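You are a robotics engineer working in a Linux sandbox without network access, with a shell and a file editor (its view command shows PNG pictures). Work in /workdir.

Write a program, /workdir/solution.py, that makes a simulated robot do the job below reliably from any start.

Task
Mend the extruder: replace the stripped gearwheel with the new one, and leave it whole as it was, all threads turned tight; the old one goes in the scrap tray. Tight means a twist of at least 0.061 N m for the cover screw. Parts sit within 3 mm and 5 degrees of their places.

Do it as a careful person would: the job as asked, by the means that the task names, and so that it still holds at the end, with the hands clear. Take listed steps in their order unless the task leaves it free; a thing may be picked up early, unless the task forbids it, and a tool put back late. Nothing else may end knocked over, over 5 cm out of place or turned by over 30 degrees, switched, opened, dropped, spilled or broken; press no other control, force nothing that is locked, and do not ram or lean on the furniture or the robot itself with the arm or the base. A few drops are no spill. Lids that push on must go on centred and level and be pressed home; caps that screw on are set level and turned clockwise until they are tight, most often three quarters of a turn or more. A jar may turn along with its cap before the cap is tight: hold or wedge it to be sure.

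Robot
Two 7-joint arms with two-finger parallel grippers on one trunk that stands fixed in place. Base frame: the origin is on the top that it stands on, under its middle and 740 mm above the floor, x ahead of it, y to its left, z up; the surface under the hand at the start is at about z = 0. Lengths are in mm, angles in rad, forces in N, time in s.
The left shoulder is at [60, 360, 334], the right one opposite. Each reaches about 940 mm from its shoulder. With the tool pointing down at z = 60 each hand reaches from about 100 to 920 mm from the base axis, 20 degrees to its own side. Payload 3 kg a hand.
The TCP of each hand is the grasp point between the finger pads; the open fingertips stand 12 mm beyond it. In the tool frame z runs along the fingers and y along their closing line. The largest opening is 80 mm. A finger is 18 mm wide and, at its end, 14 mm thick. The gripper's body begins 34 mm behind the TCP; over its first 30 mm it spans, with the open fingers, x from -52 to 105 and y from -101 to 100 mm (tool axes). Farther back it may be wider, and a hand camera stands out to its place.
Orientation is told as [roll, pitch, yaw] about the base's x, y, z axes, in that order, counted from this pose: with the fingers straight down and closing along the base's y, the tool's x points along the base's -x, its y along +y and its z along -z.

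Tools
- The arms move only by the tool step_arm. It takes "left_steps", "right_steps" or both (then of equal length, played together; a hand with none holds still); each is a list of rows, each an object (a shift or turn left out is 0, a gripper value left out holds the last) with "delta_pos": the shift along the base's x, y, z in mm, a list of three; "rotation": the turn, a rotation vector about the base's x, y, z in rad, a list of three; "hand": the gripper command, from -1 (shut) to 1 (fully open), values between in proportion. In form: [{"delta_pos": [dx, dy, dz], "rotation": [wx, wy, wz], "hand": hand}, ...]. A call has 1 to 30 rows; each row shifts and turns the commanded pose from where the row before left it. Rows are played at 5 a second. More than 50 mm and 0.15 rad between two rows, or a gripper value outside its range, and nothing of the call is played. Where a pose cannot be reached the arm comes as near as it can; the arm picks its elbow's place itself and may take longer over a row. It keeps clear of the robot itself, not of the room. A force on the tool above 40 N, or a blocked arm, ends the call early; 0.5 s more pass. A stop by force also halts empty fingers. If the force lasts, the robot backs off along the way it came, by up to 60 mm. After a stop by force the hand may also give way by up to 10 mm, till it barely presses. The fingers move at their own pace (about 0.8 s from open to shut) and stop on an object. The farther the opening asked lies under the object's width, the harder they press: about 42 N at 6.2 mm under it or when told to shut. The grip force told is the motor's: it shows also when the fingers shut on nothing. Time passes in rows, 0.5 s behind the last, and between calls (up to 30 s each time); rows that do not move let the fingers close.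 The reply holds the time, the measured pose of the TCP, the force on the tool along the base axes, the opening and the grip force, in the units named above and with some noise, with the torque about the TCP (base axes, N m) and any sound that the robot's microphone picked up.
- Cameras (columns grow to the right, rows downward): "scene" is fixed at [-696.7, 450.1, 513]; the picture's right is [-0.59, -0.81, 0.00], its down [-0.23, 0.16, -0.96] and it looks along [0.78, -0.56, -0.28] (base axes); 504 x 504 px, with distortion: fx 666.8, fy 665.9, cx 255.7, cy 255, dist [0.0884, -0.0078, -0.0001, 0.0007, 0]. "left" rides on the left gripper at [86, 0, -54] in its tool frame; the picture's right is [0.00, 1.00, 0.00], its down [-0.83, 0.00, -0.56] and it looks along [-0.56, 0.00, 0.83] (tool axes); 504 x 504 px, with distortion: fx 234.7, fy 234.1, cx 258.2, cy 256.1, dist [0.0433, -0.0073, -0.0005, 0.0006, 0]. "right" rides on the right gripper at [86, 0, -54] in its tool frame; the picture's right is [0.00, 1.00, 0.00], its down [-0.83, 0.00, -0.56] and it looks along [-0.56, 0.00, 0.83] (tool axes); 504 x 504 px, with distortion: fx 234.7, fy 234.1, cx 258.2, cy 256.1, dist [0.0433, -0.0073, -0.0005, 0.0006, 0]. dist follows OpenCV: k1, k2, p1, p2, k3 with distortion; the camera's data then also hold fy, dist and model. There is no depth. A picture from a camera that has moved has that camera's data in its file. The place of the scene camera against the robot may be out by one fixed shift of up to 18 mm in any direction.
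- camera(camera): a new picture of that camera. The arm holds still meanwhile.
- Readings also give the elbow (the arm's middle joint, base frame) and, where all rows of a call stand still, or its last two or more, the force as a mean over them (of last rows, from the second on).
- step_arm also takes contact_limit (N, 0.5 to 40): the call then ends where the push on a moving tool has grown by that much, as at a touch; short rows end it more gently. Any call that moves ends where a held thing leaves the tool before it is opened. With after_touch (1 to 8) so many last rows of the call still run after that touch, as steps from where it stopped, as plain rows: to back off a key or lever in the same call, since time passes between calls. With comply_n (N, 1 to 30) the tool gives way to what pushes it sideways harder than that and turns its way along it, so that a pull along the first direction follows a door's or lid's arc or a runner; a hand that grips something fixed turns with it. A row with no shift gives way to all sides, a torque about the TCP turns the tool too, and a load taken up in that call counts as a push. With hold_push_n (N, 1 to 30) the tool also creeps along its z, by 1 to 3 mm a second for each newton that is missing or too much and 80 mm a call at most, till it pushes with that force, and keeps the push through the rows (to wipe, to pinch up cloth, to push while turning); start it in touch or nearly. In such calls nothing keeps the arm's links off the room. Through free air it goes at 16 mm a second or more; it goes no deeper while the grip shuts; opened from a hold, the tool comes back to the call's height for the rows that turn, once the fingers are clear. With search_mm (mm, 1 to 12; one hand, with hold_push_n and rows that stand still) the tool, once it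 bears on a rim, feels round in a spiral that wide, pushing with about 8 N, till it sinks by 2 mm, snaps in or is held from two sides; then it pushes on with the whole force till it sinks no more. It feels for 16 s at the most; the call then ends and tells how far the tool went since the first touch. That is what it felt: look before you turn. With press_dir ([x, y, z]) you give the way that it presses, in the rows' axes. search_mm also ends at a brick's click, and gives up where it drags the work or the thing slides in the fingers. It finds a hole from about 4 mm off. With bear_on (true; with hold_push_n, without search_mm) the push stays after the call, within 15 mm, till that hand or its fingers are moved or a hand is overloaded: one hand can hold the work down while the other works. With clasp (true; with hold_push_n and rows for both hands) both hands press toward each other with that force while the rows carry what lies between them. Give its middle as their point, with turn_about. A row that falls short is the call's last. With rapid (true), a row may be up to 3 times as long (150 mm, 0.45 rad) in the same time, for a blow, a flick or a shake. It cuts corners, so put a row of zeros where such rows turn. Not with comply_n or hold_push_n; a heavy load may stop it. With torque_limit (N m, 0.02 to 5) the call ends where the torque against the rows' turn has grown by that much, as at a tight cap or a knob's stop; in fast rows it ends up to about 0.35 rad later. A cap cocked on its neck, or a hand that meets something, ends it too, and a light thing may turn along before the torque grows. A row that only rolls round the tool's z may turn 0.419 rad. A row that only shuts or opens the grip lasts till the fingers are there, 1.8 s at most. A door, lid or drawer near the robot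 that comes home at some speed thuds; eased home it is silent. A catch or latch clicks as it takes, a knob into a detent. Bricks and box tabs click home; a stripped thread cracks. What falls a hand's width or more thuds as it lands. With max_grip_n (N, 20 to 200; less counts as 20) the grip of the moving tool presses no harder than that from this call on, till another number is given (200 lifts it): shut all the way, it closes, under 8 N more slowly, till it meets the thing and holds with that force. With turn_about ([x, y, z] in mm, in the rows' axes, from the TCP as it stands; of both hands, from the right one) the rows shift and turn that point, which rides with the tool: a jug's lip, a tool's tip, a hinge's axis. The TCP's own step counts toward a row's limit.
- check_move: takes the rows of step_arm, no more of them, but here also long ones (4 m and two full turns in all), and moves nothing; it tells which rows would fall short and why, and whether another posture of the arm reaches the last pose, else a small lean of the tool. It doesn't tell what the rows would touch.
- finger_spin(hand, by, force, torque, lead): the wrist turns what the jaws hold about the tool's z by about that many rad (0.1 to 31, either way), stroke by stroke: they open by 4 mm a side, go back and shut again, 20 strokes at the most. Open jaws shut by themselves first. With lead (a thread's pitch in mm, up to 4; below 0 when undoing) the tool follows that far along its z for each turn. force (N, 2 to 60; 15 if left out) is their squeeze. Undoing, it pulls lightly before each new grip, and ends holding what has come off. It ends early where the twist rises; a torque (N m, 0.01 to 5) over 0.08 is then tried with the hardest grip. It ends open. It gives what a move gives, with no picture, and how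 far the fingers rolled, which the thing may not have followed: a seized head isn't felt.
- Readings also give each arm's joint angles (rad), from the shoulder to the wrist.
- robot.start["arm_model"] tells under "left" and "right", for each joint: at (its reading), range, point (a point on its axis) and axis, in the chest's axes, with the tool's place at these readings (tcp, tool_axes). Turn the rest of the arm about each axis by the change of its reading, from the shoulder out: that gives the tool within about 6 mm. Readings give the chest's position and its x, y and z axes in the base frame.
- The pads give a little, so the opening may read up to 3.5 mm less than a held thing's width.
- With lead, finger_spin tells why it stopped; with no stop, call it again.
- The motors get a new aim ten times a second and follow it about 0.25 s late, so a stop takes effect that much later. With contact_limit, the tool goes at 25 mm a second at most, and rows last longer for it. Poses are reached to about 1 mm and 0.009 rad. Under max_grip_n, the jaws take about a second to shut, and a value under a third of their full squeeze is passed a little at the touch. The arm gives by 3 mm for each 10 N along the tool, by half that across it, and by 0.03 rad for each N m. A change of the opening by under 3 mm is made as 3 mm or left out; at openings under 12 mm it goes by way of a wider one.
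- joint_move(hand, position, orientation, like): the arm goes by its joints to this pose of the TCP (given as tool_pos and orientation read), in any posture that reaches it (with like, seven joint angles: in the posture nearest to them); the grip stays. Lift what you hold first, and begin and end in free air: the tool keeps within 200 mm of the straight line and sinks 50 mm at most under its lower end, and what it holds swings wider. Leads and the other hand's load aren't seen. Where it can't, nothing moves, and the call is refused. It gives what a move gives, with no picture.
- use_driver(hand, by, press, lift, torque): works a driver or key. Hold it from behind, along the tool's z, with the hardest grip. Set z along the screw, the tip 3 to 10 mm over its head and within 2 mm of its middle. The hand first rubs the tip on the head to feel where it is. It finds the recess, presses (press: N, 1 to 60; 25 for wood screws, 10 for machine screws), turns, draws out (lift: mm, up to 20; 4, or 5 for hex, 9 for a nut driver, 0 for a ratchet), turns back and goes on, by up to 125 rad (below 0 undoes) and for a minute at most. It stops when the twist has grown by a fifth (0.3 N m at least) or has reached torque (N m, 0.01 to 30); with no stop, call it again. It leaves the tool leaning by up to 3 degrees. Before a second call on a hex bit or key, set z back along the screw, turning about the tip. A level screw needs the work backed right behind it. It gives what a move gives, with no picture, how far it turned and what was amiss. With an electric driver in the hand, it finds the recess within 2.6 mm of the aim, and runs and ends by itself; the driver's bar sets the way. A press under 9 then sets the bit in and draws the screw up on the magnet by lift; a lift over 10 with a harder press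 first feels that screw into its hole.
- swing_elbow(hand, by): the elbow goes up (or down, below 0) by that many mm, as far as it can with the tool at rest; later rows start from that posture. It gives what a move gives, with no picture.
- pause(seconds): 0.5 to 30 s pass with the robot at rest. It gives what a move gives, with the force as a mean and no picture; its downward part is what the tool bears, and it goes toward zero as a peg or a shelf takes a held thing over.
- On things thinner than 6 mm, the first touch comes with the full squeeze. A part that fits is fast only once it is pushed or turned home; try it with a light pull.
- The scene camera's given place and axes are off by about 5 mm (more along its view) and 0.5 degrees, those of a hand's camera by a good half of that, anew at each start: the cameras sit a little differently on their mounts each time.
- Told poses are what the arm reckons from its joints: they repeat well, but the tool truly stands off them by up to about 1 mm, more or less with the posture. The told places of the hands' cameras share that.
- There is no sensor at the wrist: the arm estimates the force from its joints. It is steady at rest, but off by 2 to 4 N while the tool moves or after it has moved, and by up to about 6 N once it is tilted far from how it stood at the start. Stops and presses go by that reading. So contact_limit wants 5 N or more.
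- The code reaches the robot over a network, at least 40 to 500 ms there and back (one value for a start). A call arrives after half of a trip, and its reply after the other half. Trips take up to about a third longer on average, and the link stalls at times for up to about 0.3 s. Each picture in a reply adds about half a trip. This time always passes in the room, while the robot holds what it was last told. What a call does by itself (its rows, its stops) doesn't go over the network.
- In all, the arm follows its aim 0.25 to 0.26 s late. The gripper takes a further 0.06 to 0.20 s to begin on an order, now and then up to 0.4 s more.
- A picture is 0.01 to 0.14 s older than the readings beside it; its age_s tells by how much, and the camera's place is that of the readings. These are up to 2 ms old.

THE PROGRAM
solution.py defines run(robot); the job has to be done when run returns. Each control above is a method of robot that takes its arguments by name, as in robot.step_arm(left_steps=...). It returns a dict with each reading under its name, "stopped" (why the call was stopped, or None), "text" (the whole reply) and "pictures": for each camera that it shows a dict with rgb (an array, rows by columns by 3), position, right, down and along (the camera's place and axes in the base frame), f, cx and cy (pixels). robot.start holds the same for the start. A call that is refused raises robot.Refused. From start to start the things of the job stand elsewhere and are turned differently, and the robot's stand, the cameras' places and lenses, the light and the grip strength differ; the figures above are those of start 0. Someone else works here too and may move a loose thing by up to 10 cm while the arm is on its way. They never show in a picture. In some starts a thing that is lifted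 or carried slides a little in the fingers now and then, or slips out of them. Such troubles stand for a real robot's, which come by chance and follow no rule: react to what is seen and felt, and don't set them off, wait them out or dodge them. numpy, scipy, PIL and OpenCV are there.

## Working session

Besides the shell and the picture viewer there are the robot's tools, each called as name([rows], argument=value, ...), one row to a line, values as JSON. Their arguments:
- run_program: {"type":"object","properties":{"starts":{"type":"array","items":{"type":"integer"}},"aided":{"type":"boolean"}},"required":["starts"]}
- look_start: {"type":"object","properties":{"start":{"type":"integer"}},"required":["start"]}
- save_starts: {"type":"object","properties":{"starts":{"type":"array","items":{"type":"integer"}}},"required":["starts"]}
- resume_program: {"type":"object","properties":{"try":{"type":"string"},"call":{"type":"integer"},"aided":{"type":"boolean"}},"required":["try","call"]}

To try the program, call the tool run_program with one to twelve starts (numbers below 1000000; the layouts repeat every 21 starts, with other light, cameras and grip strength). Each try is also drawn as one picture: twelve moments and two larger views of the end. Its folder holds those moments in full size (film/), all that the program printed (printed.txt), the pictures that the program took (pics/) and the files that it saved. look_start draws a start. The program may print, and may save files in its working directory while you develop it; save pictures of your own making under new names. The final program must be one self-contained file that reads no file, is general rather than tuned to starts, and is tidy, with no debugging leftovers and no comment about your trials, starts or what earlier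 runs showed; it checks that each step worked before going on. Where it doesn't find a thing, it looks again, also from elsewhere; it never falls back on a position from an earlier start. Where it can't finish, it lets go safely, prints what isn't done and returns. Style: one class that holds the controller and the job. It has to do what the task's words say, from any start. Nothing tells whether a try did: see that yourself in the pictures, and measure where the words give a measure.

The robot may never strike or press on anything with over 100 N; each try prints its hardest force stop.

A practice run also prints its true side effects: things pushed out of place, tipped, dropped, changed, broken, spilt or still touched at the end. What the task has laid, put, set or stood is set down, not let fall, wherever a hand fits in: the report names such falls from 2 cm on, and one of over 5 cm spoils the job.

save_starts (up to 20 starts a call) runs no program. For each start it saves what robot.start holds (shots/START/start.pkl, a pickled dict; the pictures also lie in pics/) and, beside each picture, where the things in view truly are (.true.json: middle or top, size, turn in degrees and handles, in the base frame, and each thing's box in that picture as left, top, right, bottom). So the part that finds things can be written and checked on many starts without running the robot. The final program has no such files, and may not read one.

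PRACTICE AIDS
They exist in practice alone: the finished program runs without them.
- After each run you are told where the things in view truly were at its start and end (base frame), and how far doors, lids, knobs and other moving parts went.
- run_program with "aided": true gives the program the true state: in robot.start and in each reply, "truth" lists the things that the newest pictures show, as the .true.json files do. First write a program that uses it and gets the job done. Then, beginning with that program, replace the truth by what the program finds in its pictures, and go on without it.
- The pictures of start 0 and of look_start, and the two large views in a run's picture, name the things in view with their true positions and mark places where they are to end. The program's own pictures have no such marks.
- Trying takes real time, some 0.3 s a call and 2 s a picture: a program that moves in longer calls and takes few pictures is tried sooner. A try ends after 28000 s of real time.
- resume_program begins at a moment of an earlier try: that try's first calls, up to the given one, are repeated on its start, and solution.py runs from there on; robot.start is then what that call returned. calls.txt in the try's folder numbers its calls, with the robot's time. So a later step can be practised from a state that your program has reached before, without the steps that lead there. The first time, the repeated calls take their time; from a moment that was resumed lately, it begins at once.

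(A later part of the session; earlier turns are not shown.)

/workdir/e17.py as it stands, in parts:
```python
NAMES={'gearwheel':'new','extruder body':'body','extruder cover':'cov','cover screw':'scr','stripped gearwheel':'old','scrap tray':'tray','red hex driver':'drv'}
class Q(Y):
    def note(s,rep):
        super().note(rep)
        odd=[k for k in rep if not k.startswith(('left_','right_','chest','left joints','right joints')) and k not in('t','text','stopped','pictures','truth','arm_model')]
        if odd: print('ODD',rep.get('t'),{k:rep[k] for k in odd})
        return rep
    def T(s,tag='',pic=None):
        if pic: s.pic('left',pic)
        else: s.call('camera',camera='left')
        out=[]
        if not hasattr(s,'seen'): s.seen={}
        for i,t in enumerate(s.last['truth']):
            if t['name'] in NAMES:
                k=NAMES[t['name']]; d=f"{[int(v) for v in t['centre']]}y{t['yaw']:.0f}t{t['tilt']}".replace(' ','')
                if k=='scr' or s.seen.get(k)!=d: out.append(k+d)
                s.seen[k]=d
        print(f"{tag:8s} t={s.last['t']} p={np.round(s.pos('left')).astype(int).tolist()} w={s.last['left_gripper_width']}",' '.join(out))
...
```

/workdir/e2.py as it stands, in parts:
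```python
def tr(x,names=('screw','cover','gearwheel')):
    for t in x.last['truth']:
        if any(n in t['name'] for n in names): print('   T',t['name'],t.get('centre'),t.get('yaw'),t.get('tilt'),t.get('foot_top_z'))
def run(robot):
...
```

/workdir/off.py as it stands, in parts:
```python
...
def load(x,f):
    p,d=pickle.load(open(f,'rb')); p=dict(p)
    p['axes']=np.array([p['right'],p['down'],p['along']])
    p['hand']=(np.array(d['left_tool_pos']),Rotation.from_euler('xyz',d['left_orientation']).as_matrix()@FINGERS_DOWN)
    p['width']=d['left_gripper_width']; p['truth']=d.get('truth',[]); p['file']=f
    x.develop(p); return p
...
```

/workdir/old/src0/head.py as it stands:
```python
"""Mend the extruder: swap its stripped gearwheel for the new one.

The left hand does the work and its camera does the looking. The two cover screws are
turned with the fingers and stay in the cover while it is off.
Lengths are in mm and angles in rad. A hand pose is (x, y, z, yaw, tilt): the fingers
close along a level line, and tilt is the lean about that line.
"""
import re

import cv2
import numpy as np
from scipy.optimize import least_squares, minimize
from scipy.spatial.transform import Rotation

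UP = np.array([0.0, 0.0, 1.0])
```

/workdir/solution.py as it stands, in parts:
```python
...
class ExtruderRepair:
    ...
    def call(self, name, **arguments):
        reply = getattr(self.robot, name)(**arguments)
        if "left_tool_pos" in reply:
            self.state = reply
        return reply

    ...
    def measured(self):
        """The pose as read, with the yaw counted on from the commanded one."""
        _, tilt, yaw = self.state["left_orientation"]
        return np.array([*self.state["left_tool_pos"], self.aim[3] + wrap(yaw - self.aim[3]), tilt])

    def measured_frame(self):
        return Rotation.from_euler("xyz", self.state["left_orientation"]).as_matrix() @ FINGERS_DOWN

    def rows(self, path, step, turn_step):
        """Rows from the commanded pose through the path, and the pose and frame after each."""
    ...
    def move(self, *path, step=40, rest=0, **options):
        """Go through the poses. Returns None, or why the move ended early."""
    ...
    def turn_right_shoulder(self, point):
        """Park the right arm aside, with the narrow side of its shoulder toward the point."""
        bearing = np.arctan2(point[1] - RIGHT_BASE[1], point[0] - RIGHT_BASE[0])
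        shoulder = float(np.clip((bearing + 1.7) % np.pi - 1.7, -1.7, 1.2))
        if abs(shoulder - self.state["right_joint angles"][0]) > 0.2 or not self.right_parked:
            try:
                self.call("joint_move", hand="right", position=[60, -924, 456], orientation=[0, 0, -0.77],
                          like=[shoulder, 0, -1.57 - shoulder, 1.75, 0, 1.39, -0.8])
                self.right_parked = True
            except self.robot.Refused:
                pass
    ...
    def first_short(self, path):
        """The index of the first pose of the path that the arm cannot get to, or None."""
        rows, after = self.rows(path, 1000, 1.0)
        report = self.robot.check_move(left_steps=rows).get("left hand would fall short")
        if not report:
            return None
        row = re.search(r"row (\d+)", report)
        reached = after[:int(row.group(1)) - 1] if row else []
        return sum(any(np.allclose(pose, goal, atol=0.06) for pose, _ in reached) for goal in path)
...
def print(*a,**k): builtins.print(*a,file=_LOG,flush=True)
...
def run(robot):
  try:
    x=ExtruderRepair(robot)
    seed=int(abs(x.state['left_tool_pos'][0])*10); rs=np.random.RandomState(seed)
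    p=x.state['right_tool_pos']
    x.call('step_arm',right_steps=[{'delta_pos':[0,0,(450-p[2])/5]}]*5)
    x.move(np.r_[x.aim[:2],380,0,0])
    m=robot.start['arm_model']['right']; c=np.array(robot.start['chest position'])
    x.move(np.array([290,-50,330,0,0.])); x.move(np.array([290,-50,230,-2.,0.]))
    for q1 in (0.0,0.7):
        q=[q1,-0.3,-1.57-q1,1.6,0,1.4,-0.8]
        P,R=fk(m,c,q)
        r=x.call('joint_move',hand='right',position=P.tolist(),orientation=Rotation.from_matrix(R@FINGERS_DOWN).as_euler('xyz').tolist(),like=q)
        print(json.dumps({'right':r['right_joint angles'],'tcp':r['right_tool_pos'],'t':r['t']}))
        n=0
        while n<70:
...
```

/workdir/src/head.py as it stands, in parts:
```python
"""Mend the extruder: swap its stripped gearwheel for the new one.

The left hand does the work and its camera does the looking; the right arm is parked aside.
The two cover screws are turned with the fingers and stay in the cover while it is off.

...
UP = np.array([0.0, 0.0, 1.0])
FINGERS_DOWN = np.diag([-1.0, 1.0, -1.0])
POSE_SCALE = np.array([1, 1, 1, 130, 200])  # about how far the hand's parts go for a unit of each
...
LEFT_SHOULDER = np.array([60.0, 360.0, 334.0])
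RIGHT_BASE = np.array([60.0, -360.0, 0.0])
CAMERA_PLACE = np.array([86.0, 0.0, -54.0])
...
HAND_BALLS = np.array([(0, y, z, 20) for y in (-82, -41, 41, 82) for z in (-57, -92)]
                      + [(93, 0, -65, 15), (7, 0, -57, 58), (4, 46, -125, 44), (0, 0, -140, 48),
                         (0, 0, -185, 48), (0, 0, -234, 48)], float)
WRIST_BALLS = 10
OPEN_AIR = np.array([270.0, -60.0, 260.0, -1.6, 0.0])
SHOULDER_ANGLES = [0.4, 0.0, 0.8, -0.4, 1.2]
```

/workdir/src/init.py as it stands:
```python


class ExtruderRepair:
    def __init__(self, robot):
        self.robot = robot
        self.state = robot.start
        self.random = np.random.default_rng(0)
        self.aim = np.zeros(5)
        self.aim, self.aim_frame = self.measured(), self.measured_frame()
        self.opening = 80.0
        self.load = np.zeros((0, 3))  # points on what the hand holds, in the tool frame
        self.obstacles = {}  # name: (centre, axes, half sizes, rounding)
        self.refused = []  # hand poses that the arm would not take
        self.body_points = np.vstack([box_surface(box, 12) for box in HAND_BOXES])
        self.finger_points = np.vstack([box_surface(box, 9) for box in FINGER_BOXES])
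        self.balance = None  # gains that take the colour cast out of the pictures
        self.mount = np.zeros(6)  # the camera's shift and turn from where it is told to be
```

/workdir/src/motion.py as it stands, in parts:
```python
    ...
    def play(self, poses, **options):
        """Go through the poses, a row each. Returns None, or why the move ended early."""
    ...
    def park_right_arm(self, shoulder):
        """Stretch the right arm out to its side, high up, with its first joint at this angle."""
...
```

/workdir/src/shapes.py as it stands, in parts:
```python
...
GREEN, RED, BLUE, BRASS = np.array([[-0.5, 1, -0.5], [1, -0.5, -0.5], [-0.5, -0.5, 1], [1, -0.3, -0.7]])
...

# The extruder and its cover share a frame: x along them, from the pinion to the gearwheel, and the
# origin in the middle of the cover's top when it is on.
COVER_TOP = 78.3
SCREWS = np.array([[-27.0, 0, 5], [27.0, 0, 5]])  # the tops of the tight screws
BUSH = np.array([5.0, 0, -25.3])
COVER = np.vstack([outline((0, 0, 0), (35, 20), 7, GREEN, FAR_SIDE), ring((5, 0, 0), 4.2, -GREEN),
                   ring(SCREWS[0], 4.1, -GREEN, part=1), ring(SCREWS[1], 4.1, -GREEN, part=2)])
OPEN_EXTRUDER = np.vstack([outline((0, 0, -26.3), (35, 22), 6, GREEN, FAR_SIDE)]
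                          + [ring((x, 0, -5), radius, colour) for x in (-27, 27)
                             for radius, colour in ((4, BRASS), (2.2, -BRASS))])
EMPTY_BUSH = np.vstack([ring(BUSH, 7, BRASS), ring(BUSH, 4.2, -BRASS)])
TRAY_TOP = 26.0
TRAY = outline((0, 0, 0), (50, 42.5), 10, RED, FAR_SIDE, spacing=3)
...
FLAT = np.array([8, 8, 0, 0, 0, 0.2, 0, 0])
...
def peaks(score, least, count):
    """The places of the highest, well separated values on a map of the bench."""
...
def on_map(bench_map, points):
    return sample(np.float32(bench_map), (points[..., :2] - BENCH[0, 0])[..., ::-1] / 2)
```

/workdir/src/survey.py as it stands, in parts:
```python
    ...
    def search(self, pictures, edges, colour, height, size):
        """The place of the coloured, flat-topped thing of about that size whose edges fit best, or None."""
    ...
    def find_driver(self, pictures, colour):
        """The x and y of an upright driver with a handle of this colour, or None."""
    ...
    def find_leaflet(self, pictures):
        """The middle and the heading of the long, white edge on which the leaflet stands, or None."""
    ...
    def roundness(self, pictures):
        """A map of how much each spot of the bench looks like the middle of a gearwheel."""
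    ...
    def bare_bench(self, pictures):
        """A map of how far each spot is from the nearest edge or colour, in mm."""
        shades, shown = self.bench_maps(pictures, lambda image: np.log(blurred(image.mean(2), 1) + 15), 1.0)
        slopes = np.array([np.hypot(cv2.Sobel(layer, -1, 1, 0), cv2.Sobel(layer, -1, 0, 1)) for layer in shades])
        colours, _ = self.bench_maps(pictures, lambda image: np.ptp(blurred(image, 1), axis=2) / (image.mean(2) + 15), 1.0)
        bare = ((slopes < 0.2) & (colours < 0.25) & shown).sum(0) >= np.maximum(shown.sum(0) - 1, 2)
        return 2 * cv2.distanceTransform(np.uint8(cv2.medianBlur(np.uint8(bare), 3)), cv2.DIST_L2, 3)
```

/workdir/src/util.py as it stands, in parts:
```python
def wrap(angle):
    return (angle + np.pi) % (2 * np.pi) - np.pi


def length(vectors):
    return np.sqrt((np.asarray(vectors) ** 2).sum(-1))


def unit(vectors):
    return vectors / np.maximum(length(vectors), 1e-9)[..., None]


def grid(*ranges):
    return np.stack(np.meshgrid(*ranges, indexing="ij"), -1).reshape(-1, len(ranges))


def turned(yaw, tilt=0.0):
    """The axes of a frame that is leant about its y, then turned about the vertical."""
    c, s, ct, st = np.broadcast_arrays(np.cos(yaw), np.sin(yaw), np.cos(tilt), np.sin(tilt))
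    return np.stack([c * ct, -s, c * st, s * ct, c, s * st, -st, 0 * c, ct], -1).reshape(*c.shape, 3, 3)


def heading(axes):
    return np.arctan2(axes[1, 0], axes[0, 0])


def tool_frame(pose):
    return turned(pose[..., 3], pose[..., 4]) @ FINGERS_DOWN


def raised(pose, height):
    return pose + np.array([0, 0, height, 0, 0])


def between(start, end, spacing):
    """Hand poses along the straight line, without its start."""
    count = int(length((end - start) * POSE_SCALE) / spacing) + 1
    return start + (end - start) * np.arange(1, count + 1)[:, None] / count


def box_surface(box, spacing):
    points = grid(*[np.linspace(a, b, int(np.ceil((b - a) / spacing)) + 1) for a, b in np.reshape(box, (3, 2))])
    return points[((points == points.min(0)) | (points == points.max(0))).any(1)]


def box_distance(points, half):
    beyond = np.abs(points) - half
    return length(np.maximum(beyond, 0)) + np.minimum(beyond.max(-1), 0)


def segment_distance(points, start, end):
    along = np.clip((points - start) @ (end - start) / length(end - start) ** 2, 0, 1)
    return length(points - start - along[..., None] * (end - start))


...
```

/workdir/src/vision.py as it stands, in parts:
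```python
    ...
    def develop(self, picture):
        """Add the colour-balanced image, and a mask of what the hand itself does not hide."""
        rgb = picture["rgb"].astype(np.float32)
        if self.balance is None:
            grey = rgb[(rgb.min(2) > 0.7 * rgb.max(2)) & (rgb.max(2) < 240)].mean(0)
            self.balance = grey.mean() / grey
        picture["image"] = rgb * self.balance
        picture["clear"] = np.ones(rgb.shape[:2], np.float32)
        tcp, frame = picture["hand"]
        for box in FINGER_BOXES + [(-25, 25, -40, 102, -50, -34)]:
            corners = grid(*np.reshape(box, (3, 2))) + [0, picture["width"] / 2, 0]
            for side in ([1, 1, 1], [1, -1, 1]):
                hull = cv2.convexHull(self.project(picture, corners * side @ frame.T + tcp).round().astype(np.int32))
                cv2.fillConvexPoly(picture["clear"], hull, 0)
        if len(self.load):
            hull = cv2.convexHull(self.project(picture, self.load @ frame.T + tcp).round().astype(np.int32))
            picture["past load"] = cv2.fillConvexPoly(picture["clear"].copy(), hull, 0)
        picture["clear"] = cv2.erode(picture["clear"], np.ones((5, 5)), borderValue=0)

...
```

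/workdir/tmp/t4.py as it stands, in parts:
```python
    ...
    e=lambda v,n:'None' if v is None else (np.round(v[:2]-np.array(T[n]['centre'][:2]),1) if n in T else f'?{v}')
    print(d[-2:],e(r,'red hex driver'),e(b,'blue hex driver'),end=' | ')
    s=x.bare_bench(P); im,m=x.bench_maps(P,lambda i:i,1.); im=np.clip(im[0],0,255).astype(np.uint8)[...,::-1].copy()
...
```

View /workdir/tmp/m.png

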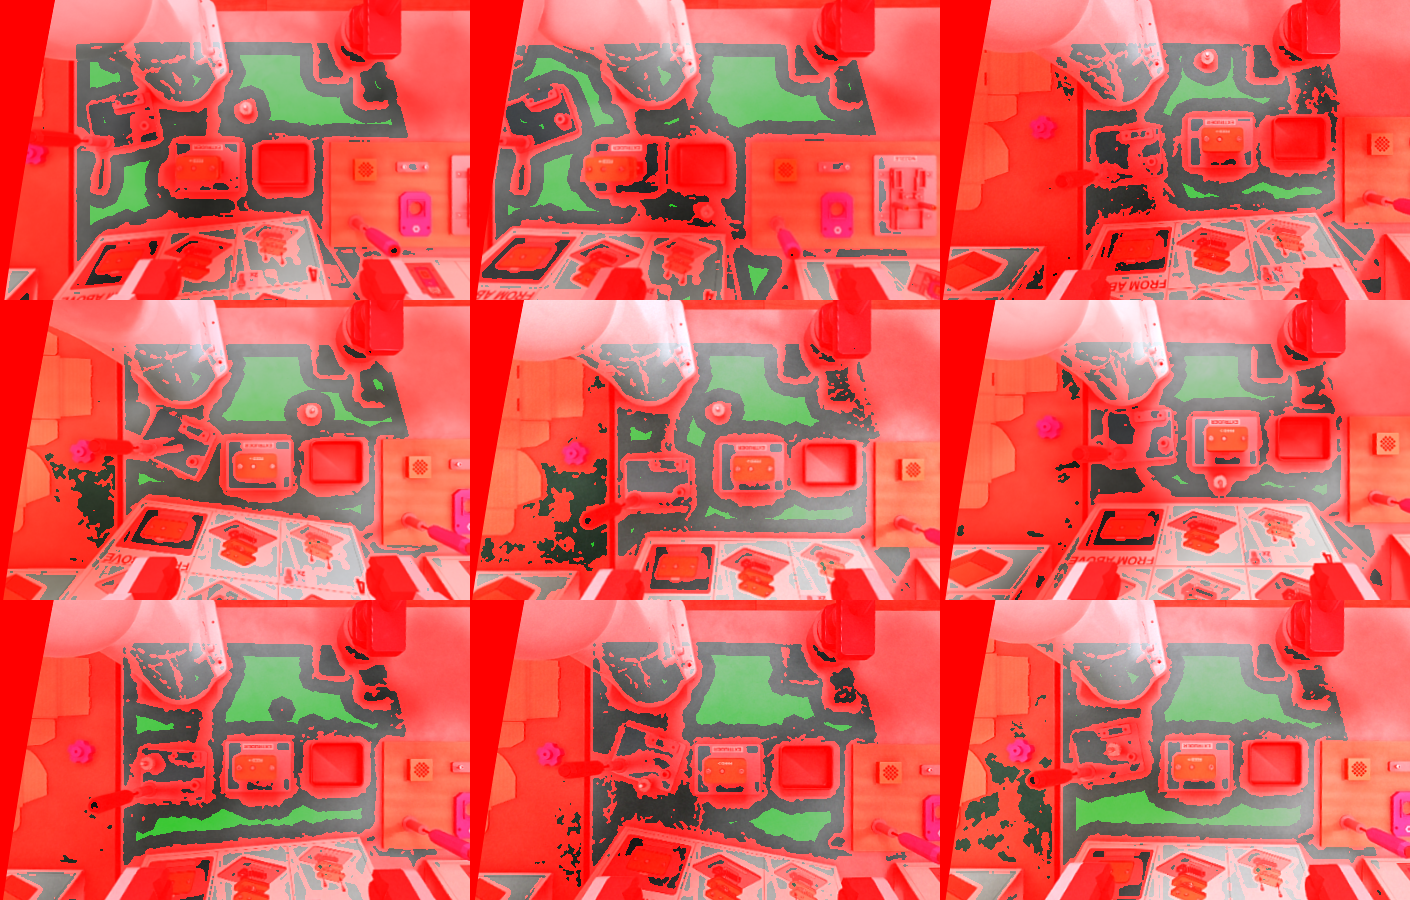

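```bash
cd /workdir && cat > src/plan.py <<'EOF'

    # ------------------------------------------------------------------ keeping clear

    @staticmethod
    def arm_balls(poses):
        """Balls round the hand and wrist at each pose, and how much reach and wrist turn is left there."""
        frames = tool_frame(poses)
        along = frames[:, :, 2]
        span = poses[:, :3] - 207 * along - LEFT_SHOULDER
        elbow = 0.44 * span + np.sqrt(np.maximum(326 ** 2 - (0.44 * (length(span) - 80)) ** 2, 3600))[:, None] * UP
        inward = elbow - span
        inward = unit(inward - (inward * along).sum(1)[:, None] * along)
        wrist = LEFT_SHOULDER + span + 88 * inward
        across = 32 * np.cross(along, inward)
        balls = np.concatenate([HAND_BALLS[:, :3] @ frames.transpose(0, 2, 1) + poses[:, None, :3],
                                (wrist + across)[:, None], (wrist - across)[:, None]], 1)
        roll = np.arctan2((inward * frames[:, :, 1]).sum(1), (inward * frames[:, :, 0]).sum(1))
        upright_roll = poses[:, 3] - np.arctan2(span[:, 1], span[:, 0])
        roll = upright_roll + wrap(roll - upright_roll)
        spare = np.minimum(718 - length(wrist - LEFT_SHOULDER), 100 * np.minimum(1.9 - roll, roll + 3.6))
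        return balls, np.r_[HAND_BALLS[:, 3], 61, 61], spare

    def robot_clearance(self, poses, shoulders=None):
        """For each pose, the gap from the arm to the rest of the robot and to its own limits."""
        balls, radii, gap = self.arm_balls(poses)
        top = RIGHT_BASE + 334 * UP
        lobes = [turned(angle)[:, 1] for angle in shoulders or self.state["right_joint angles"][:1]]
        shoulder = [(segment_distance(balls, top + 62 * lobe, top - 79 * lobe) - 70 - radii).min(1) for lobe in lobes]
        base = (segment_distance(balls, RIGHT_BASE, RIGHT_BASE + 107 * UP) - 101 - radii).min(1)
        pole = (segment_distance(balls, 0 * UP, 900 * UP) - 45 - radii).min(1)
        refusals = [length((poses - pose) * POSE_SCALE) - 10 for pose in self.refused]
        return np.min([gap, np.max(shoulder, 0), base, pole, *refusals], 0)

    def clearance(self, poses, close_to=None, shoulders=None):
        """For each pose, the least gap round the arm, up to 30 mm.

        With close_to, the hand is at its work: what it holds does not count, and the fingers may come
        as close as they like to the bench and to the obstacles named.
        """
        poses = np.atleast_2d(poses)
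        fingers = self.finger_points + [0, self.opening / 2, 0]
        points = np.vstack([self.body_points, fingers, fingers * [1, -1, 1], self.load[:None if close_to is None else 0]])
        points = np.float32(points @ tool_frame(poses).transpose(0, 2, 1) + poses[:, None, :3])
        body = points[:, :len(self.body_points)]
        gap = np.min([self.robot_clearance(poses, shoulders), body[..., 2].min(1) - 4,
                      points[..., 2].min(1) + (0 if close_to is None else 30)], 0).clip(max=30)
        balls, radii, _ = self.arm_balls(poses)
        for name, (centre, axes, half, rounding) in self.obstacles.items():
            gaps = box_distance((balls - centre) @ axes, half) - rounding - radii
            gap = np.minimum(gap, gaps[:, WRIST_BALLS:].min(1))
            near = (gaps.min(1) < gap + 60) & (gap > -5)
            local = ((body if name in (close_to or ()) else points)[near] - np.float32(centre)) @ np.float32(axes)
            gap[near] = np.minimum(gap[near], box_distance(local, np.float32(half)).min(1) - rounding)
        return gap

    def route(self, goal):
        """Corners of a clear way from the hand to the goal, or None."""
        ends = np.array([self.aim, goal])
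        at_ends = self.clearance(ends)

        def clear(start, end):
            poses = between(start, end, 7)
            wanted = np.minimum(0.8 * at_ends, at_ends) - 0.5 + 0.06 * length((poses[:, None] - ends) * POSE_SCALE)
            wanted = wanted.min(1).clip(max=14)
            return all((self.clearance(poses[i::4]) >= wanted[i::4]).all() for i in range(min(4, len(poses))))

        if clear(*ends):
            return [goal]
        for height in np.arange(ends[:, 2].max(), 280, 25):
            path = [self.aim, *(np.r_[end[:2], height, end[3:]] for end in ends), goal]
            if all(clear(a, b) for a, b in zip(path, path[1:])):
                return path[1:]
        # Otherwise two trees of clear moves grow from the ends till they meet. A branch lists its poses from the root.
        low, high = [0, -520, 60, -5.0, ends[:, 4].min() - 0.3], [420, 50, 380, 0.5, ends[:, 4].max() + 0.3]
        trees = [[[self.aim]], [[goal]]]
        for attempt in range(2500):
            tree, other = trees[attempt % 2], trees[1 - attempt % 2]
            target = self.random.uniform(low, high)
            if attempt % 8 < 4:
                target = raised(tree[self.random.integers(len(tree))][-1], 15) + self.random.normal(0, 15, 5) / POSE_SCALE
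            branch = min(tree, key=lambda poses: length((poses[-1] - target) * POSE_SCALE))
            target = between(branch[-1], target, 60)[0]
            if not clear(branch[-1], target):
                continue
            tree.append(branch + [target])
            twin = min(other, key=lambda poses: length((poses[-1] - target) * POSE_SCALE))
            if clear(target, twin[-1]):
                path = (tree[-1] + twin[::-1])[::-1 if attempt % 2 else 1]
                corners = [0]
                while corners[-1] < len(path) - 1:
                    at = corners[-1]
                    corners.append(next(i for i in range(len(path) - 1, at, -1) if i == at + 1 or clear(path[at], path[i])))
                return [path[i] for i in corners[1:]]
        return None

    def paced(self, corners):
        """Poses for the rows along a way: short rows where there is little room, and a rest at the end."""
        poses = []
        for start, end in zip([self.aim, *corners], corners):
            fine = between(start, end, 3)
            longest = min(13, int(0.145 * len(fine) / max(length((end - start)[3:]), 1e-6)))
            strides = np.clip(self.clearance(fine) / 2, 2, longest).astype(int)
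            at = -1
            while at < len(fine) - 1:
                at = min(at + strides[at + 1:at + 1 + longest].min(), len(fine) - 1)
                poses.append(fine[at])
        return poses + poses[-1:]

    def first_refused(self, poses):
        """The index of the first of these poses, taken in turn, that the arm would not get to, or None."""
        report = self.robot.check_move(left_steps=self.rows(poses)[0]).get("left hand would fall short")
        row = re.search(r"row (\d+)", report or "")
        return int(row.group(1)) - 1 if row else None

    def travel(self, goal, then=()):
        """Go to the goal round all obstacles, provided that the arm could go on through the poses in then."""
        self.turn_right_shoulder(np.array([goal, *then]))
        for _ in range(4):
            corners = self.route(goal) if self.clearance(goal)[0] > 0 else None
            if corners is None:
                return False
            path = np.array([self.aim, *corners, *then])
            spacing = max(35, length(np.diff(path, axis=0) * POSE_SCALE).sum() / max(30 - len(path), 1))
            legs = [between(a, b, spacing) for a, b in zip(path, path[1:])]
            checked = np.vstack(legs)[:30]
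            refused = self.first_refused(checked)
            if refused is not None:
                self.refused.append(checked[refused])
                if refused >= sum(len(leg) for leg in legs[:len(corners)]) - 1:
                    return False
                continue
            why = self.play(self.paced(corners))
            if why is None or "left the tool" in why:
                return why is None
            self.refused.append(between(self.aim, goal, 25)[0])
        return False

    def turn_right_shoulder(self, poses):
        """Turn the right arm's wide shoulder out of the way of the left arm at these poses."""
        def room(shoulders=None):
            return self.robot_clearance(poses, shoulders).clip(-5, 12).mean()

        best = max(SHOULDER_ANGLES, key=lambda angle: room([angle]))
        if room([best]) > room() + 0.7:
            if self.robot_clearance(self.aim[None], [best])[0] < 15 or not self.park_right_arm(best):
                corners = self.route(np.r_[OPEN_AIR, self.aim[3:]])
                if corners and self.play(self.paced(corners)) is None:
                    self.park_right_arm(best)

    def approach(self, poses, costs, rise=0.0, close_to=None, room=np.inf):
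        """Go to rise mm above the best of these poses that there is room for. Returns that pose, or None."""
        gaps = np.minimum(room, self.clearance(poses, close_to, SHOULDER_ANGLES))
        for height, near in ((rise / 2, close_to), (rise, None)) if rise else ():
            fit = gaps > 1.5
            gaps[fit] = np.minimum(gaps[fit], self.clearance(raised(poses[fit], height), near, SHOULDER_ANGLES))
        scores = np.where(gaps > 1.5, 6 * np.log(gaps.clip(1, 16)) - costs, -np.inf)
        for _ in range(8):
            best = poses[scores.argmax()]
            if scores.max() == -np.inf or self.lost_load():
                break
            if self.travel(raised(best, rise), [best] if rise else []):
                return best
            scores[length((poses - best) * POSE_SCALE) < 25] = -np.inf
        return None
EOF
sed -i 's/^OPEN_AIR = .*/OPEN_AIR = np.array([270.0, -60.0, 260.0])/' src/head.py
sed -i 's/^CAMERA_PLACE = .*/CAMERA_PLACE, CAMERA_AXIS = np.array([86.0, 0.0, -54.0]), np.array([-0.56, 0.0, 0.83])/' src/head.py
cat >> src/init.py <<'EOF'
        self.held = None  # the place of what the hand holds, in the tool frame
        self.held_width = 0.0
        self.overviews = []
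        self.extruder = self.tray = self.cover = None
EOF
cat > src/job.py <<'EOF'

    # ------------------------------------------------------------------ looking about

    def look_at(self, point, yaw=None, tilt=0.3, distance=135):
        """A picture of the point from a clear side, as near as may be to this yaw and tilt of the hand."""
        options = grid(np.arange(-4.8, 0.5, 0.2), np.arange(-0.2, 0.7, 0.2), distance * np.array([1, 1.25, 1.6, 2.1]))
        frames = turned(options[:, 0], options[:, 1]) @ FINGERS_DOWN
        cameras = point - options[:, 2:] * (frames @ CAMERA_AXIS)
        sight = point + np.arange(35, 135, 10)[:, None, None] * unit(cameras - point)
        hidden = np.any([(box_distance((sight - centre) @ axes, half) < rounding + 12).any(0)
                         for centre, axes, half, rounding in self.obstacles.values()], 0)
        costs = (4 * np.abs(options[:, 0] - (self.aim[3] if yaw is None else yaw)) + 15 * np.abs(options[:, 1] - tilt)
                 + 12 * options[:, 2] / distance + 25 * hidden)
        self.approach(np.c_[cameras - frames @ CAMERA_PLACE, options[:, :2]], costs)
        return self.picture()

    def survey(self, poses=OVERVIEWS):
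        """Picture the bench from above, and note what has to be kept clear of."""
        self.overviews = [self.picture() for pose in poses if self.travel(np.array(pose, float))]
        self.note_surroundings()

    def note_surroundings(self):
        for name, colour in (("red driver", RED), ("blue driver", BLUE)):
            spot = self.find_driver(self.overviews, colour)
            if spot is not None:
                self.obstacles[name] = (np.r_[spot, 112], np.eye(3), np.array([0, 0, 30]), 12.5)
                self.obstacles[name + " socket"] = (np.r_[spot, 40], np.eye(3), np.array([0, 0, 40]), 9)
        foot = self.find_leaflet(self.overviews)
        if foot is not None:
            axes = turned(foot[1], 0.47)
            self.obstacles["leaflet"] = (np.r_[foot[0], 0] + axes @ [30, 0, 150], axes, np.array([30, 218, 150]), 0)
        self.note_tray(self.search(self.overviews, TRAY, RED, TRAY_TOP, (100, 85)) or self.tray)

    def note_tray(self, place):
        self.tray = place
        if place is not None:
            self.obstacles["tray"] = (place[0] - 13 * UP, place[1], np.array([42, 35, 5]), 8)

    def note_extruder(self, place):
        self.extruder = origin, axes = place
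        self.obstacles["base plate"] = (origin - 76 * UP, axes, np.array([65, 50, 3]), 0)
        self.obstacles["body"] = (origin - 51 * UP, axes, np.array([35, 22, 26]), 0)
        for index, screw in enumerate(SCREWS):
            self.obstacles[f"post {index}"] = (origin + axes @ screw - 22 * UP, axes, np.array([0, 0, 7]), 5.5)

    def note_cover(self, place):
        self.cover = origin, axes = place
        self.obstacles["cover"] = (origin - 7.5 * axes[:, 2], axes, np.array([33, 18, 5.5]), 2)
        self.obstacles["screws"] = (origin + 5 * axes[:, 2], axes, np.array([27, 0, 0.5]), 4.3)

    def find_extruder(self):
        """Find the closed extruder, and learn from all sides of it how the camera sits on the hand."""
        self.obstacles["unseen"] = (np.array([350, -300, 0]), np.eye(3), np.array([500, 700, 280]), 0)
        self.survey()
        place = self.search(self.overviews, COVER, GREEN, COVER_TOP, (70, 40))
        if None in (place, self.tray) or not {"red driver", "leaflet"} <= set(self.obstacles):
            self.survey(MORE_OVERVIEWS + OVERVIEWS)
            place = self.search(self.overviews, COVER, GREEN, COVER_TOP, (70, 40))
        require(place is not None, "the extruder was not found")
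        del self.obstacles["unseen"]
        self.note_extruder(place)
        self.note_cover(place)
        pictures = [self.look_at(place[0], yaw, tilt) for yaw, tilt in
                    ((-3.2, 0.4), (-4.6, 0.0), (-3.0, 0.0), (-1.6, 0.0), (0.0, 0.0), (-0.4, 0.5))]
        fits = [self.fit(pictures, COVER, (place[0], place[1] @ turned(yaw)), reach=14) for yaw in (0, np.pi)]
        place, _, seen = self.fit(pictures + self.overviews, COVER, max(fits, key=lambda fit: fit[2].sum())[0],
                                  reach=12, calibrate=True)
        require(np.median(seen) > 0.6, "the extruder's cover was not recognised")
        self.note_extruder(place)
        self.note_cover(place)
        self.note_surroundings()

    # ------------------------------------------------------------------ picking up and setting down

    def lost_load(self):
        return self.held is not None and self.width < self.held_width - 5

    def hold(self, place, box, widths):
        """Shut the fingers on the thing at this place, which fills the box. Tells whether they have it."""
        self.held_width = self.grip(0)
        if not widths[0] < self.held_width < widths[1]:
            return False
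        self.note_held(place, box)
        return True

    def note_held(self, place, box):
        tcp, frame = self.measured()[:3], self.measured_frame()
        self.held = ((place[0] - tcp) @ frame, frame.T @ place[1])
        self.load = box_surface(box, 8) @ self.held[1].T + self.held[0]

    def held_place(self):
        frame = self.measured_frame()
        return self.measured()[:3] + frame @ self.held[0], frame @ self.held[1]

    def release(self, opening, rise):
        self.grip(opening)
        self.held, self.load = None, np.zeros((0, 3))
        self.move(raised(self.aim, rise), step=7)

    def poses_to_set(self, origins, headings):
        """Hand poses that would put the held thing upright at these origins and headings."""
        _, tilt, yaw = Rotation.from_matrix(self.held[1].T @ FINGERS_DOWN).as_euler("xyz")
        poses = hand_poses(origins, headings + yaw, tilt)
        poses[:, :3] -= tool_frame(poses) @ self.held[0]
        return poses

    def lower(self, pose, beyond=0.0, slow_from=0.0):
        """Go down to the pose and beyond it, till something is touched. Returns the height left above the pose."""
        if self.move(raised(pose, slow_from), step=5, contact_limit=8) is None and slow_from:
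            self.move(raised(pose, -beyond), step=1.2, contact_limit=6)
        return self.measured()[2] - pose[2]

    def free_spots(self, size, near):
        """Places on the bare bench for a thing of that size: origins, headings, and what speaks against each."""
        bare = self.bare_bench(self.overviews)
        spots = grid(np.arange(60, 400, 12), np.arange(-450, 60, 12), heading(self.extruder[1]) + np.arange(4) * np.pi / 2)
        corners = grid(np.linspace(-0.5, 0.5, 7) * size[0], np.linspace(-0.5, 0.5, 5) * size[1], [0.0])
        points = corners @ turned(spots[:, 2]).transpose(0, 2, 1) + (spots * [1, 1, 0])[:, None]
        free = on_map(bare, points).min(1)
        taken = np.min([box_distance((points - centre) @ axes, half).min(1) - rounding
                        for centre, axes, half, rounding in self.obstacles.values()], 0)
        costs = length(spots[:, :2] - near[:2]) / 25 - 0.6 * free.clip(0, 15) + 20 * (free < 1)
        if "gear" in self.obstacles:
            costs += (130 - length(spots[:, :2] - self.obstacles["gear"][0][:2])).clip(0) / 5
        best = np.argsort(np.where(taken > 12, costs, np.inf))[:400]
        return spots[best] * [1, 1, 0], spots[best, 2], costs[best]

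    # ------------------------------------------------------------------ the screws

    def see_screws(self, lifts):
        """Look at the cover on the extruder. Returns how far each screw stands above its seat, or None."""
        for attempt in range(3):
            picture = self.picture() if attempt == 0 else self.look_at(self.extruder[0], tilt=0.3 - 0.15 * attempt)
            place, found, seen = self.fit([picture], COVER, self.extruder, FLAT + [0, 0, 0, 0, 0, 0, 3, 3], 9, lifts)
            if seen[0] > 0.6:
                self.note_extruder(place)
                self.note_cover(place)
                return found
        return None

    def stroke_ends(self, spot):
        """The two hand poses at the ends of the longest clear turn of the fingers round this spot."""
        poses = np.array([[*spot, yaw, 0.0] for yaw in np.arange(-5.4, 0.8, 0.05)])
        self.turn_right_shoulder(poses)
        clear = np.minimum(self.clearance(poses, ON_COVER), self.clearance(raised(poses, 22), ON_COVER)) > 4
        ends = np.flatnonzero(np.diff(np.r_[False, clear, False])).reshape(-1, 2)
        return poses[ends[np.diff(ends).argmax()] - [0, 1]] if len(ends) else poses[[0, 0]]

    def turn_screw(self, index, angle, lifts):
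        """Turn a screw with the fingers, stroke by stroke; an angle above zero undoes it. Returns the new lifts."""
        def grip_point():
            return self.extruder[0] + self.extruder[1] @ SCREWS[index] + SCREW_GRIP * UP

        self.grip(SCREW_OPENING)
        for _ in range(10):
            first, last = self.stroke_ends(grip_point())[::1 if angle > 0 else -1]
            require(abs(last[3] - first[3]) > 0.3, "there is no room to turn a cover screw")
            if self.travel(raised(first, 22), [first, last]):
                break
        else:
            require(False, "a cover screw is out of reach")
        seen = self.see_screws(lifts)
        require(seen is not None, "the cover is not where it was")
        first[:3] = last[:3] = grip_point()
        lift = seen[index].clip(0, SCREW_TRAVEL)
        if length((self.aim - raised(first, 22)) * POSE_SCALE) > 8:
            self.travel(raised(first, 22))
        self.move(raised(first, 14), step=5)
        require(self.lower(raised(first, lift)) < 2, "the fingers did not get down round a cover screw")
        strokes = int(np.ceil(angle / (last[3] - first[3])))
        last[3] = first[3] + angle / strokes
        for stroke in range(strokes):
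            if stroke:
                self.move(raised(first, lift), step=52)
            if not 4.5 < self.grip(0) < 10:
                break
            lift = np.clip(lift + PITCH * angle / strokes / (2 * np.pi), 0, SCREW_TRAVEL)
            self.move(raised(last, lift), step=52)
            self.grip(SCREW_OPENING)
        self.release(SCREW_OPENING, 22 - lift)
        seen[index] = lift
        return self.see_screws(seen)

    def undo_screws(self, lifts):
        for index in (0, 1):
            for _ in range(4):
                lifts = self.turn_screw(index, 2 * np.pi * ((SCREW_TRAVEL - lifts[index]).clip(0) / PITCH + 0.8), lifts)
                require(lifts is not None, "the cover is not where it was")
                if lifts[index] > SCREW_TRAVEL - 0.7:
                    break
            else:
                require(False, "a cover screw did not come undone")

    def tighten_screws(self):
        """Run each screw down and turn on till the fingers slip on its head, which takes more twist than is asked."""
        lifts = np.full(2, SCREW_TRAVEL)
        for index in (0, 1):
            for _ in range(4):
                lifts = self.turn_screw(index, -2 * np.pi * (lifts[index].clip(0) / PITCH + 1.3), lifts)
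                require(lifts is not None, "the cover is not where it was")
                if lifts[index] < 0.6:
                    break
            else:
                require(False, "a cover screw did not go down")

    # ------------------------------------------------------------------ the cover

    def grip_cover(self, also_at=None):
        """Take the cover by its edges, in a way that would suit a second place too. Tells whether the hand has it."""
        def grasps(place):
            return hand_poses(place[0] + options[:, :1] * place[1][:, 0] + (finger_depth(options[:, 2:]) - 12.5) * UP,
                              heading(place[1]) + options[:, 1], options[:, 2])

        tilts = np.arange(-0.4, 0.5, 0.1)
        for size, options in ((40, grid([0, -8, 8], [0, np.pi], tilts)), (70, grid([0], [-np.pi / 2, np.pi / 2], tilts))):
            opening = min(size + 16, 80)
            self.grip(opening)
            room = np.inf if also_at is None else self.clearance(grasps(also_at), ON_COVER, SHOULDER_ANGLES)
            pose = self.approach(grasps(self.cover), np.abs(options) @ [0.3, 0, 15], 26, ON_COVER, room)
            if pose is None:
                continue
            chosen = length(grasps(self.cover) - pose).argmin()
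            place, _, seen = self.fit([self.picture()], COVER, self.cover, FLAT + [0, 0, 0, 0, 0, 0, 5, 5], 9, (2.0, 2.0))
            if seen[0] < 0.5:
                return False
            self.note_cover(place)
            pose = grasps(place)[chosen]
            self.move(raised(pose, 22), step=5)
            if self.lower(pose) < 2 and self.hold(place, COVER_BOX, (size - 4, size + 2)):
                del self.obstacles["cover"], self.obstacles["screws"]
                return True
            self.release(opening, 26)
        return False

    def see_held_cover(self):
        """Measure how the cover sits in the fingers."""
        place, _, seen = self.fit([self.picture()], COVER, self.held_place(), [4, 4, 4, 0.1, 0.1, 0.03, 3, 3], 14)
        if seen[0] > 0.5:
            self.note_held(place, COVER_BOX)

    def take_off_cover(self):
        self.undo_screws(np.zeros(2))
        self.survey()
        self.gear_spots = self.likely_gear_spots()
        require(self.grip_cover(), "the cover could not be gripped")
        opening = min(self.held_width + 16, 80)
        require(self.move(raised(self.aim, 12), step=1.5, contact_limit=7) is None, "the cover is held")
        self.move(raised(self.aim, 18), step=6)
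        self.obstacles["shaft"] = (self.extruder[0] + self.extruder[1] @ BUSH + 12 * UP, np.eye(3), np.array([0, 0, 9]), 4)
        self.see_held_cover()
        origins, headings, costs = self.free_spots((70, 60), self.extruder[0])
        pose = self.approach(self.poses_to_set(origins + COVER_LEGS * UP, headings), costs, 22, ())
        require(pose is not None, "no place for the cover")
        self.see_held_cover()
        self.lower(pose, 4, 8)
        self.note_cover(self.held_place())
        self.release(opening, 26)

    def put_on_cover(self):
        picture = self.look_at(self.cover[0])
        place, _, seen = self.fit([picture], COVER, (np.r_[self.cover[0][:2], COVER_LEGS], turned(heading(self.cover[1]))), reach=12)
        self.note_cover(place)
        require(self.grip_cover(self.extruder), "the cover could not be gripped")
        opening = min(self.held_width + 16, 80)
        self.move(raised(self.aim, 22), step=6)
        pose = self.approach(self.poses_to_set(self.extruder[0][None], np.array([heading(self.extruder[1])])), 0, 30, ON_COVER)
        require(pose is not None, "no way for the cover")
        self.see_held_cover()
        pose = self.poses_to_set(self.extruder[0][None], np.array([heading(self.extruder[1])]))[0]
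        self.move(raised(pose, 25), step=5)
        self.lower(pose, 3, 9)
        self.note_cover(self.extruder)
        self.release(opening, 26)

    # ------------------------------------------------------------------ the gearwheels

    def see_open_extruder(self, edges=OPEN_EXTRUDER):
        place, _, seen = self.fit([self.look_at(self.extruder[0] - 15 * UP, tilt=0.5, distance=125)], edges, self.extruder)
        require(seen[0] > 0.5, "the open extruder is not where it was")
        self.note_extruder(place)

    def seat(self):
        """Where the lower end of a gearwheel's shaft belongs."""
        return self.extruder[0] + self.extruder[1] @ BUSH - 7 * UP

    def gear_grasps(self, origin, options):
        """Hand poses for the rim of an upright gearwheel, from rows of yaw, tilt and offset across the fingers."""
        yaw, tilt, offset = options.T
        forward = turned(yaw)[:, :, 0]
        height = 8.5 - 2.5 * np.abs(tilt).clip(0, 0.6) + finger_depth(tilt)
        return hand_poses(origin + height[:, None] * UP + (5 * np.sin(tilt) + offset)[:, None] * forward, yaw, tilt)

    def scrap_old_gear(self):
        self.see_open_extruder()
        self.grip(GEAR_OPENING)
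        options = grid(np.arange(-5.4, 0.8, 0.1), np.arange(-0.4, 0.7, 0.1), [0])
        pose = self.approach(self.gear_grasps(self.seat(), options), 15 * np.abs(options[:, 1]), 26, ["body", "shaft"])
        require(pose is not None, "no grasp")
        self.picture()
        self.lower(pose)
        require(self.hold((self.seat(), turned(pose[3])), GEAR_BOX, (20, 28)), "no grip")
        del self.obstacles["shaft"]
        self.move(raised(self.aim, 12), step=3, contact_limit=10)
        self.move(raised(self.aim, 22), step=6)
        self.picture()
        headings = heading(self.tray[1]) + np.arange(0, 2 * np.pi, 0.2)
        pose = self.approach(self.poses_to_set(self.tray[0] - 22 * UP + 0 * headings[:, None], headings), 0, 45, ["tray"])
        place, _, seen = self.fit([self.picture()], TRAY, self.tray)
        self.lower(pose, 4, 8)
        self.release(GEAR_OPENING, 45)
        self.picture()

    def likely_gear_spots(self):
        spots = peaks(self.roundness(self.overviews), 0.25, 6)
        self.obstacles["gear"] = (np.r_[spots[0], 15], np.eye(3), np.array([0, 0, 8]), 13)
        return spots

    def fit_new_gear(self):
        self.see_open_extruder(np.vstack([OPEN_EXTRUDER, EMPTY_BUSH]))
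        point = np.r_[self.gear_spots[0], 15]
        pictures = [self.look_at(point, tilt=0.6, distance=125), self.look_at(point, tilt=-0.1, distance=135)]
        origin, axes = self.find_gear(pictures, point)
        self.obstacles["gear"] = (origin + 11 * UP, axes, np.array([0, 0, 0]), 13)
        self.obstacles["shaft"] = (origin + 20 * UP, axes, np.array([0, 0, 8]), 4)
        self.grip(GEAR_OPENING)
        options = grid(np.arange(-5.4, 0.8, 0.1), np.arange(-0.5, 0.8, 0.1), [0, -4, 4])
        at_seat = self.clearance(self.gear_grasps(self.seat(), options[1::3] * [1, 1, 0]), ["body"], SHOULDER_ANGLES)
        room = np.tile(np.repeat(at_seat.reshape(-1, 13).max(0), 3), len(options) // 39)
        pose = self.approach(self.gear_grasps(origin, options), np.abs(options) @ [0, 10, 0.6], 18, ["gear", "shaft"], room)
        require(pose is not None, "no grasp")
        self.picture()
        self.lower(pose)
        self.picture()
        require(self.hold((origin, turned(pose[3])), GEAR_BOX, (21, 28)), "no grip")
        del self.obstacles["gear"], self.obstacles["shaft"]
        self.move(raised(self.aim, 18), step=6)
        self.picture()
        headings = np.arange(0, 2 * np.pi, 0.1)
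        pose = self.approach(self.poses_to_set(self.seat() + 0 * headings[:, None], headings), 0, 36, ["body"])
        require(pose is not None, "no way for the gear")
        self.picture()
        require(self.lower(pose, 2, 11) < 4, "missed")
        self.picture()
        self.release(GEAR_OPENING, 30)
        self.obstacles["shaft"] = (self.seat() + 19 * UP, np.eye(3), np.array([0, 0, 9]), 4)
        self.picture()

    def run(self):
        lift = (450 - self.state["right_tool_pos"][2]) / 6
        self.call("step_arm", right_steps=[{"delta_pos": [0, 0, lift]}] * 6)
        self.move(np.r_[self.aim[:2], 380, self.aim[3:]])
        self.park_right_arm(SHOULDER_ANGLES[0])
        self.find_extruder()
        self.take_off_cover()
        self.scrap_old_gear()
        self.fit_new_gear()
        self.put_on_cover()
        self.tighten_screws()
        self.look_at(self.extruder[0])
EOF
cat >> src/util.py <<'EOF'


def hand_poses(points, yaws, tilts):
    """Hand poses, with each yaw brought into the range in which the wrist works."""
    return np.c_[points, (yaws + 5.5) % (2 * np.pi) - 5.5, tilts + 0 * yaws]


def finger_depth(tilt):
    """How far the fingers' lowest corner lies under the TCP."""
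    return 12 * np.cos(tilt) + 9 * np.abs(np.sin(tilt))


def require(condition, trouble):
    if not condition:
        raise RuntimeError(trouble)
EOF
cat >> src/shapes.py <<'EOF'


OVERVIEWS = [(290, -60, 380, 0, 0.45), (300, -300, 345, 0, 0.35), (260, -180, 380, -3.1, 0.35)]
MORE_OVERVIEWS = [(290, -370, 350, -1.6, 0.0), (330, 40, 380, -0.8, 0.3)]
PITCH, SCREW_TRAVEL, SCREW_GRIP, SCREW_OPENING = 0.8, 4.4, 9.0, 16
ON_COVER = ["cover", "screws", "body", "post 0", "post 1", "shaft"]
COVER_BOX, COVER_LEGS = (-35, 35, -20, 20, -15.3, 5), 15.3
GEAR_BOX, GEAR_OPENING = (-11, 11, -11, 11, 0, 31), 37
EOF
cat > dev.py <<'EOF'


import builtins, pickle, traceback, time, inspect
_LOG=open('log.txt','w')
np.set_printoptions(suppress=True,precision=2,linewidth=200)
def log(*a): builtins.print(*a,file=_LOG,flush=True)
SHORT={'gearwheel':'new','extruder body':'body','extruder cover':'cov','cover screw':'scr','stripped gearwheel':'old','scrap tray':'tray','red hex driver':'drv'}
def fmt(v):
    if isinstance(v,tuple) and len(v)==2 and getattr(v[1],'shape',0)==(3,3):
        e=np.degrees(Rotation.from_matrix(v[1]).as_euler('xyz')); return f'<{np.round(v[0],1).tolist()} {np.round(e,1).tolist()}>'.replace(', ',',')
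    if isinstance(v,(tuple,list)): return '('+' '.join(fmt(u) for u in v[:8])+')'
    if isinstance(v,dict): return f"pic{v.get('n','')}"
    if isinstance(v,np.ndarray): return str(np.round(v,2).tolist()).replace(', ',',') if v.size<13 else f'a{v.shape}'
    if isinstance(v,float): return f'{v:.2f}'
    return str(v)[:60]
class Spy:
    def __init__(s,robot): s._r=robot; s.start=robot.start; s.Refused=robot.Refused; s.n=0; s.truth=[]; s.t=0
    def __getattr__(s,name):
        def f(**k):
            s.n+=1
            rep=getattr(s._r,name)(**k)
            s.truth=rep.get('truth') or s.truth; s.t=rep.get('t',s.t)
            odd={a:b for a,b in rep.items() if b and not a.startswith(('left_','right_','chest','left joints','right joints')) and a not in('t','text','pictures','truth','arm_model','taken','stops so far') and not (name=='check_move' and 'short' not in a)}
            if odd: log(f'    ! call {s.n} t={s.t} {name}',str(odd)[:330])
            if name=='joint_move': log(f'    joint_move t={s.t}',rep['right_joint angles'][:3])
            return rep
        return f
class Dev(ExtruderRepair):
    depth=0; pics=0; seen={}
    def picture(self):
        p=super().picture(); self.pics+=1; p['n']=self.pics
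        tag=[f.function for f in inspect.stack()[1:9] if f.function not in('w','<listcomp>','look_at','picture','<genexpr>')][0]
        T=self.robot.truth; out=[]
        for t in T:
            if t['name'] in SHORT:
                k=SHORT[t['name']]; d=f"{[int(v) for v in t['centre']]}y{t['yaw']:.0f}t{t['tilt']}".replace(' ','')
                if k=='scr': k+=str(int(t['centre'][1])//27)
                if self.seen.get(k)!=d: out.append(k[:3]+d)
                self.seen[k]=d
        log('  '*self.depth+f'pic{self.pics} call {self.robot.n} t={self.robot.t} {fmt(self.measured())} w={self.width}',*out)
        d={k:v for k,v in self.state.items() if k not in('pictures','text')}; d.update(truth=T,mount=self.mount,held=self.held,load=self.load,extruder=self.extruder,balance=self.balance,yaw=self.measured()[3])
        pickle.dump(({k:v for k,v in p.items() if k not in('image','clear','past load')},d),open(f'p{self.pics:03d}_{tag}.pkl','wb'))
        p['truth']=T
        return p
    def grip(self,opening):
        if opening and 4<self.width<10: log('  '*self.depth+f"stroke z={self.measured()[2]:.1f} w={self.width} tz={self.state['left_torque'][2]} F={self.state['left_contact_force']}")
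        return super().grip(opening)
def trace(name,args=True,enter=False):
    f=getattr(Dev,name)
    def w(self,*a,**k):
        if enter: log('  '*self.depth+f'> {name} call {self.robot.n} t={self.robot.t}',fmt(a) if args and a else '')
        self.depth+=1; t0=time.process_time()
        try: r=f(self,*a,**k)
        finally: self.depth-=1
        dt=time.process_time()-t0
        if not enter or r is not None: log('  '*self.depth+name,fmt(a) if args and not enter else '','=',fmt(r),f'cpu {dt:.0f}' if dt>3 else '')
        return r
    setattr(Dev,name,w)
for n in 'approach search find_driver find_leaflet fit hold likely_gear_spots find_gear fit_gear route'.split():
    if hasattr(Dev,n) and n!='route': trace(n,False)
for n in 'lower stroke_ends'.split(): trace(n)
for n in 'find_extruder take_off_cover scrap_old_gear fit_new_gear put_on_cover tighten_screws turn_screw grip_cover survey shift_extruder grip_gear insert_gear'.split():
    if hasattr(Dev,n): trace(n,n=='turn_screw',True)
def true_gear(self,pictures,point):
    t=[t for t in pictures[-1]['truth'] if t['name']=='gearwheel'][0]
    return np.r_[t['centre'][:2],t['foot_top_z'][0]],np.eye(3)
if not hasattr(Dev,'find_gear'): Dev.find_gear=true_gear
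def run(robot):
    x=Dev(Spy(robot))
    try: x.run()
    except Exception: log(traceback.format_exc())
    log('mount',x.mount*[1,1,1,57.3,57.3,57.3]); log('END',x.robot.n,x.robot.t)
EOF
cat > build.sh <<'EOF'
#!/bin/bash
# build.sh [extra files]: assembles solution.py
cd /workdir; F=""
for n in head util shapes init motion plan vision survey gear job tail; do [ -f src/$n.py ] && F="$F src/$n.py"; done
cat $F "$@" > solution.py; python3 -m py_compile solution.py && wc -l solution.py
EOF
chmod +x build.sh; ./build.sh dev.py
```

```text
1070 solution.py
```

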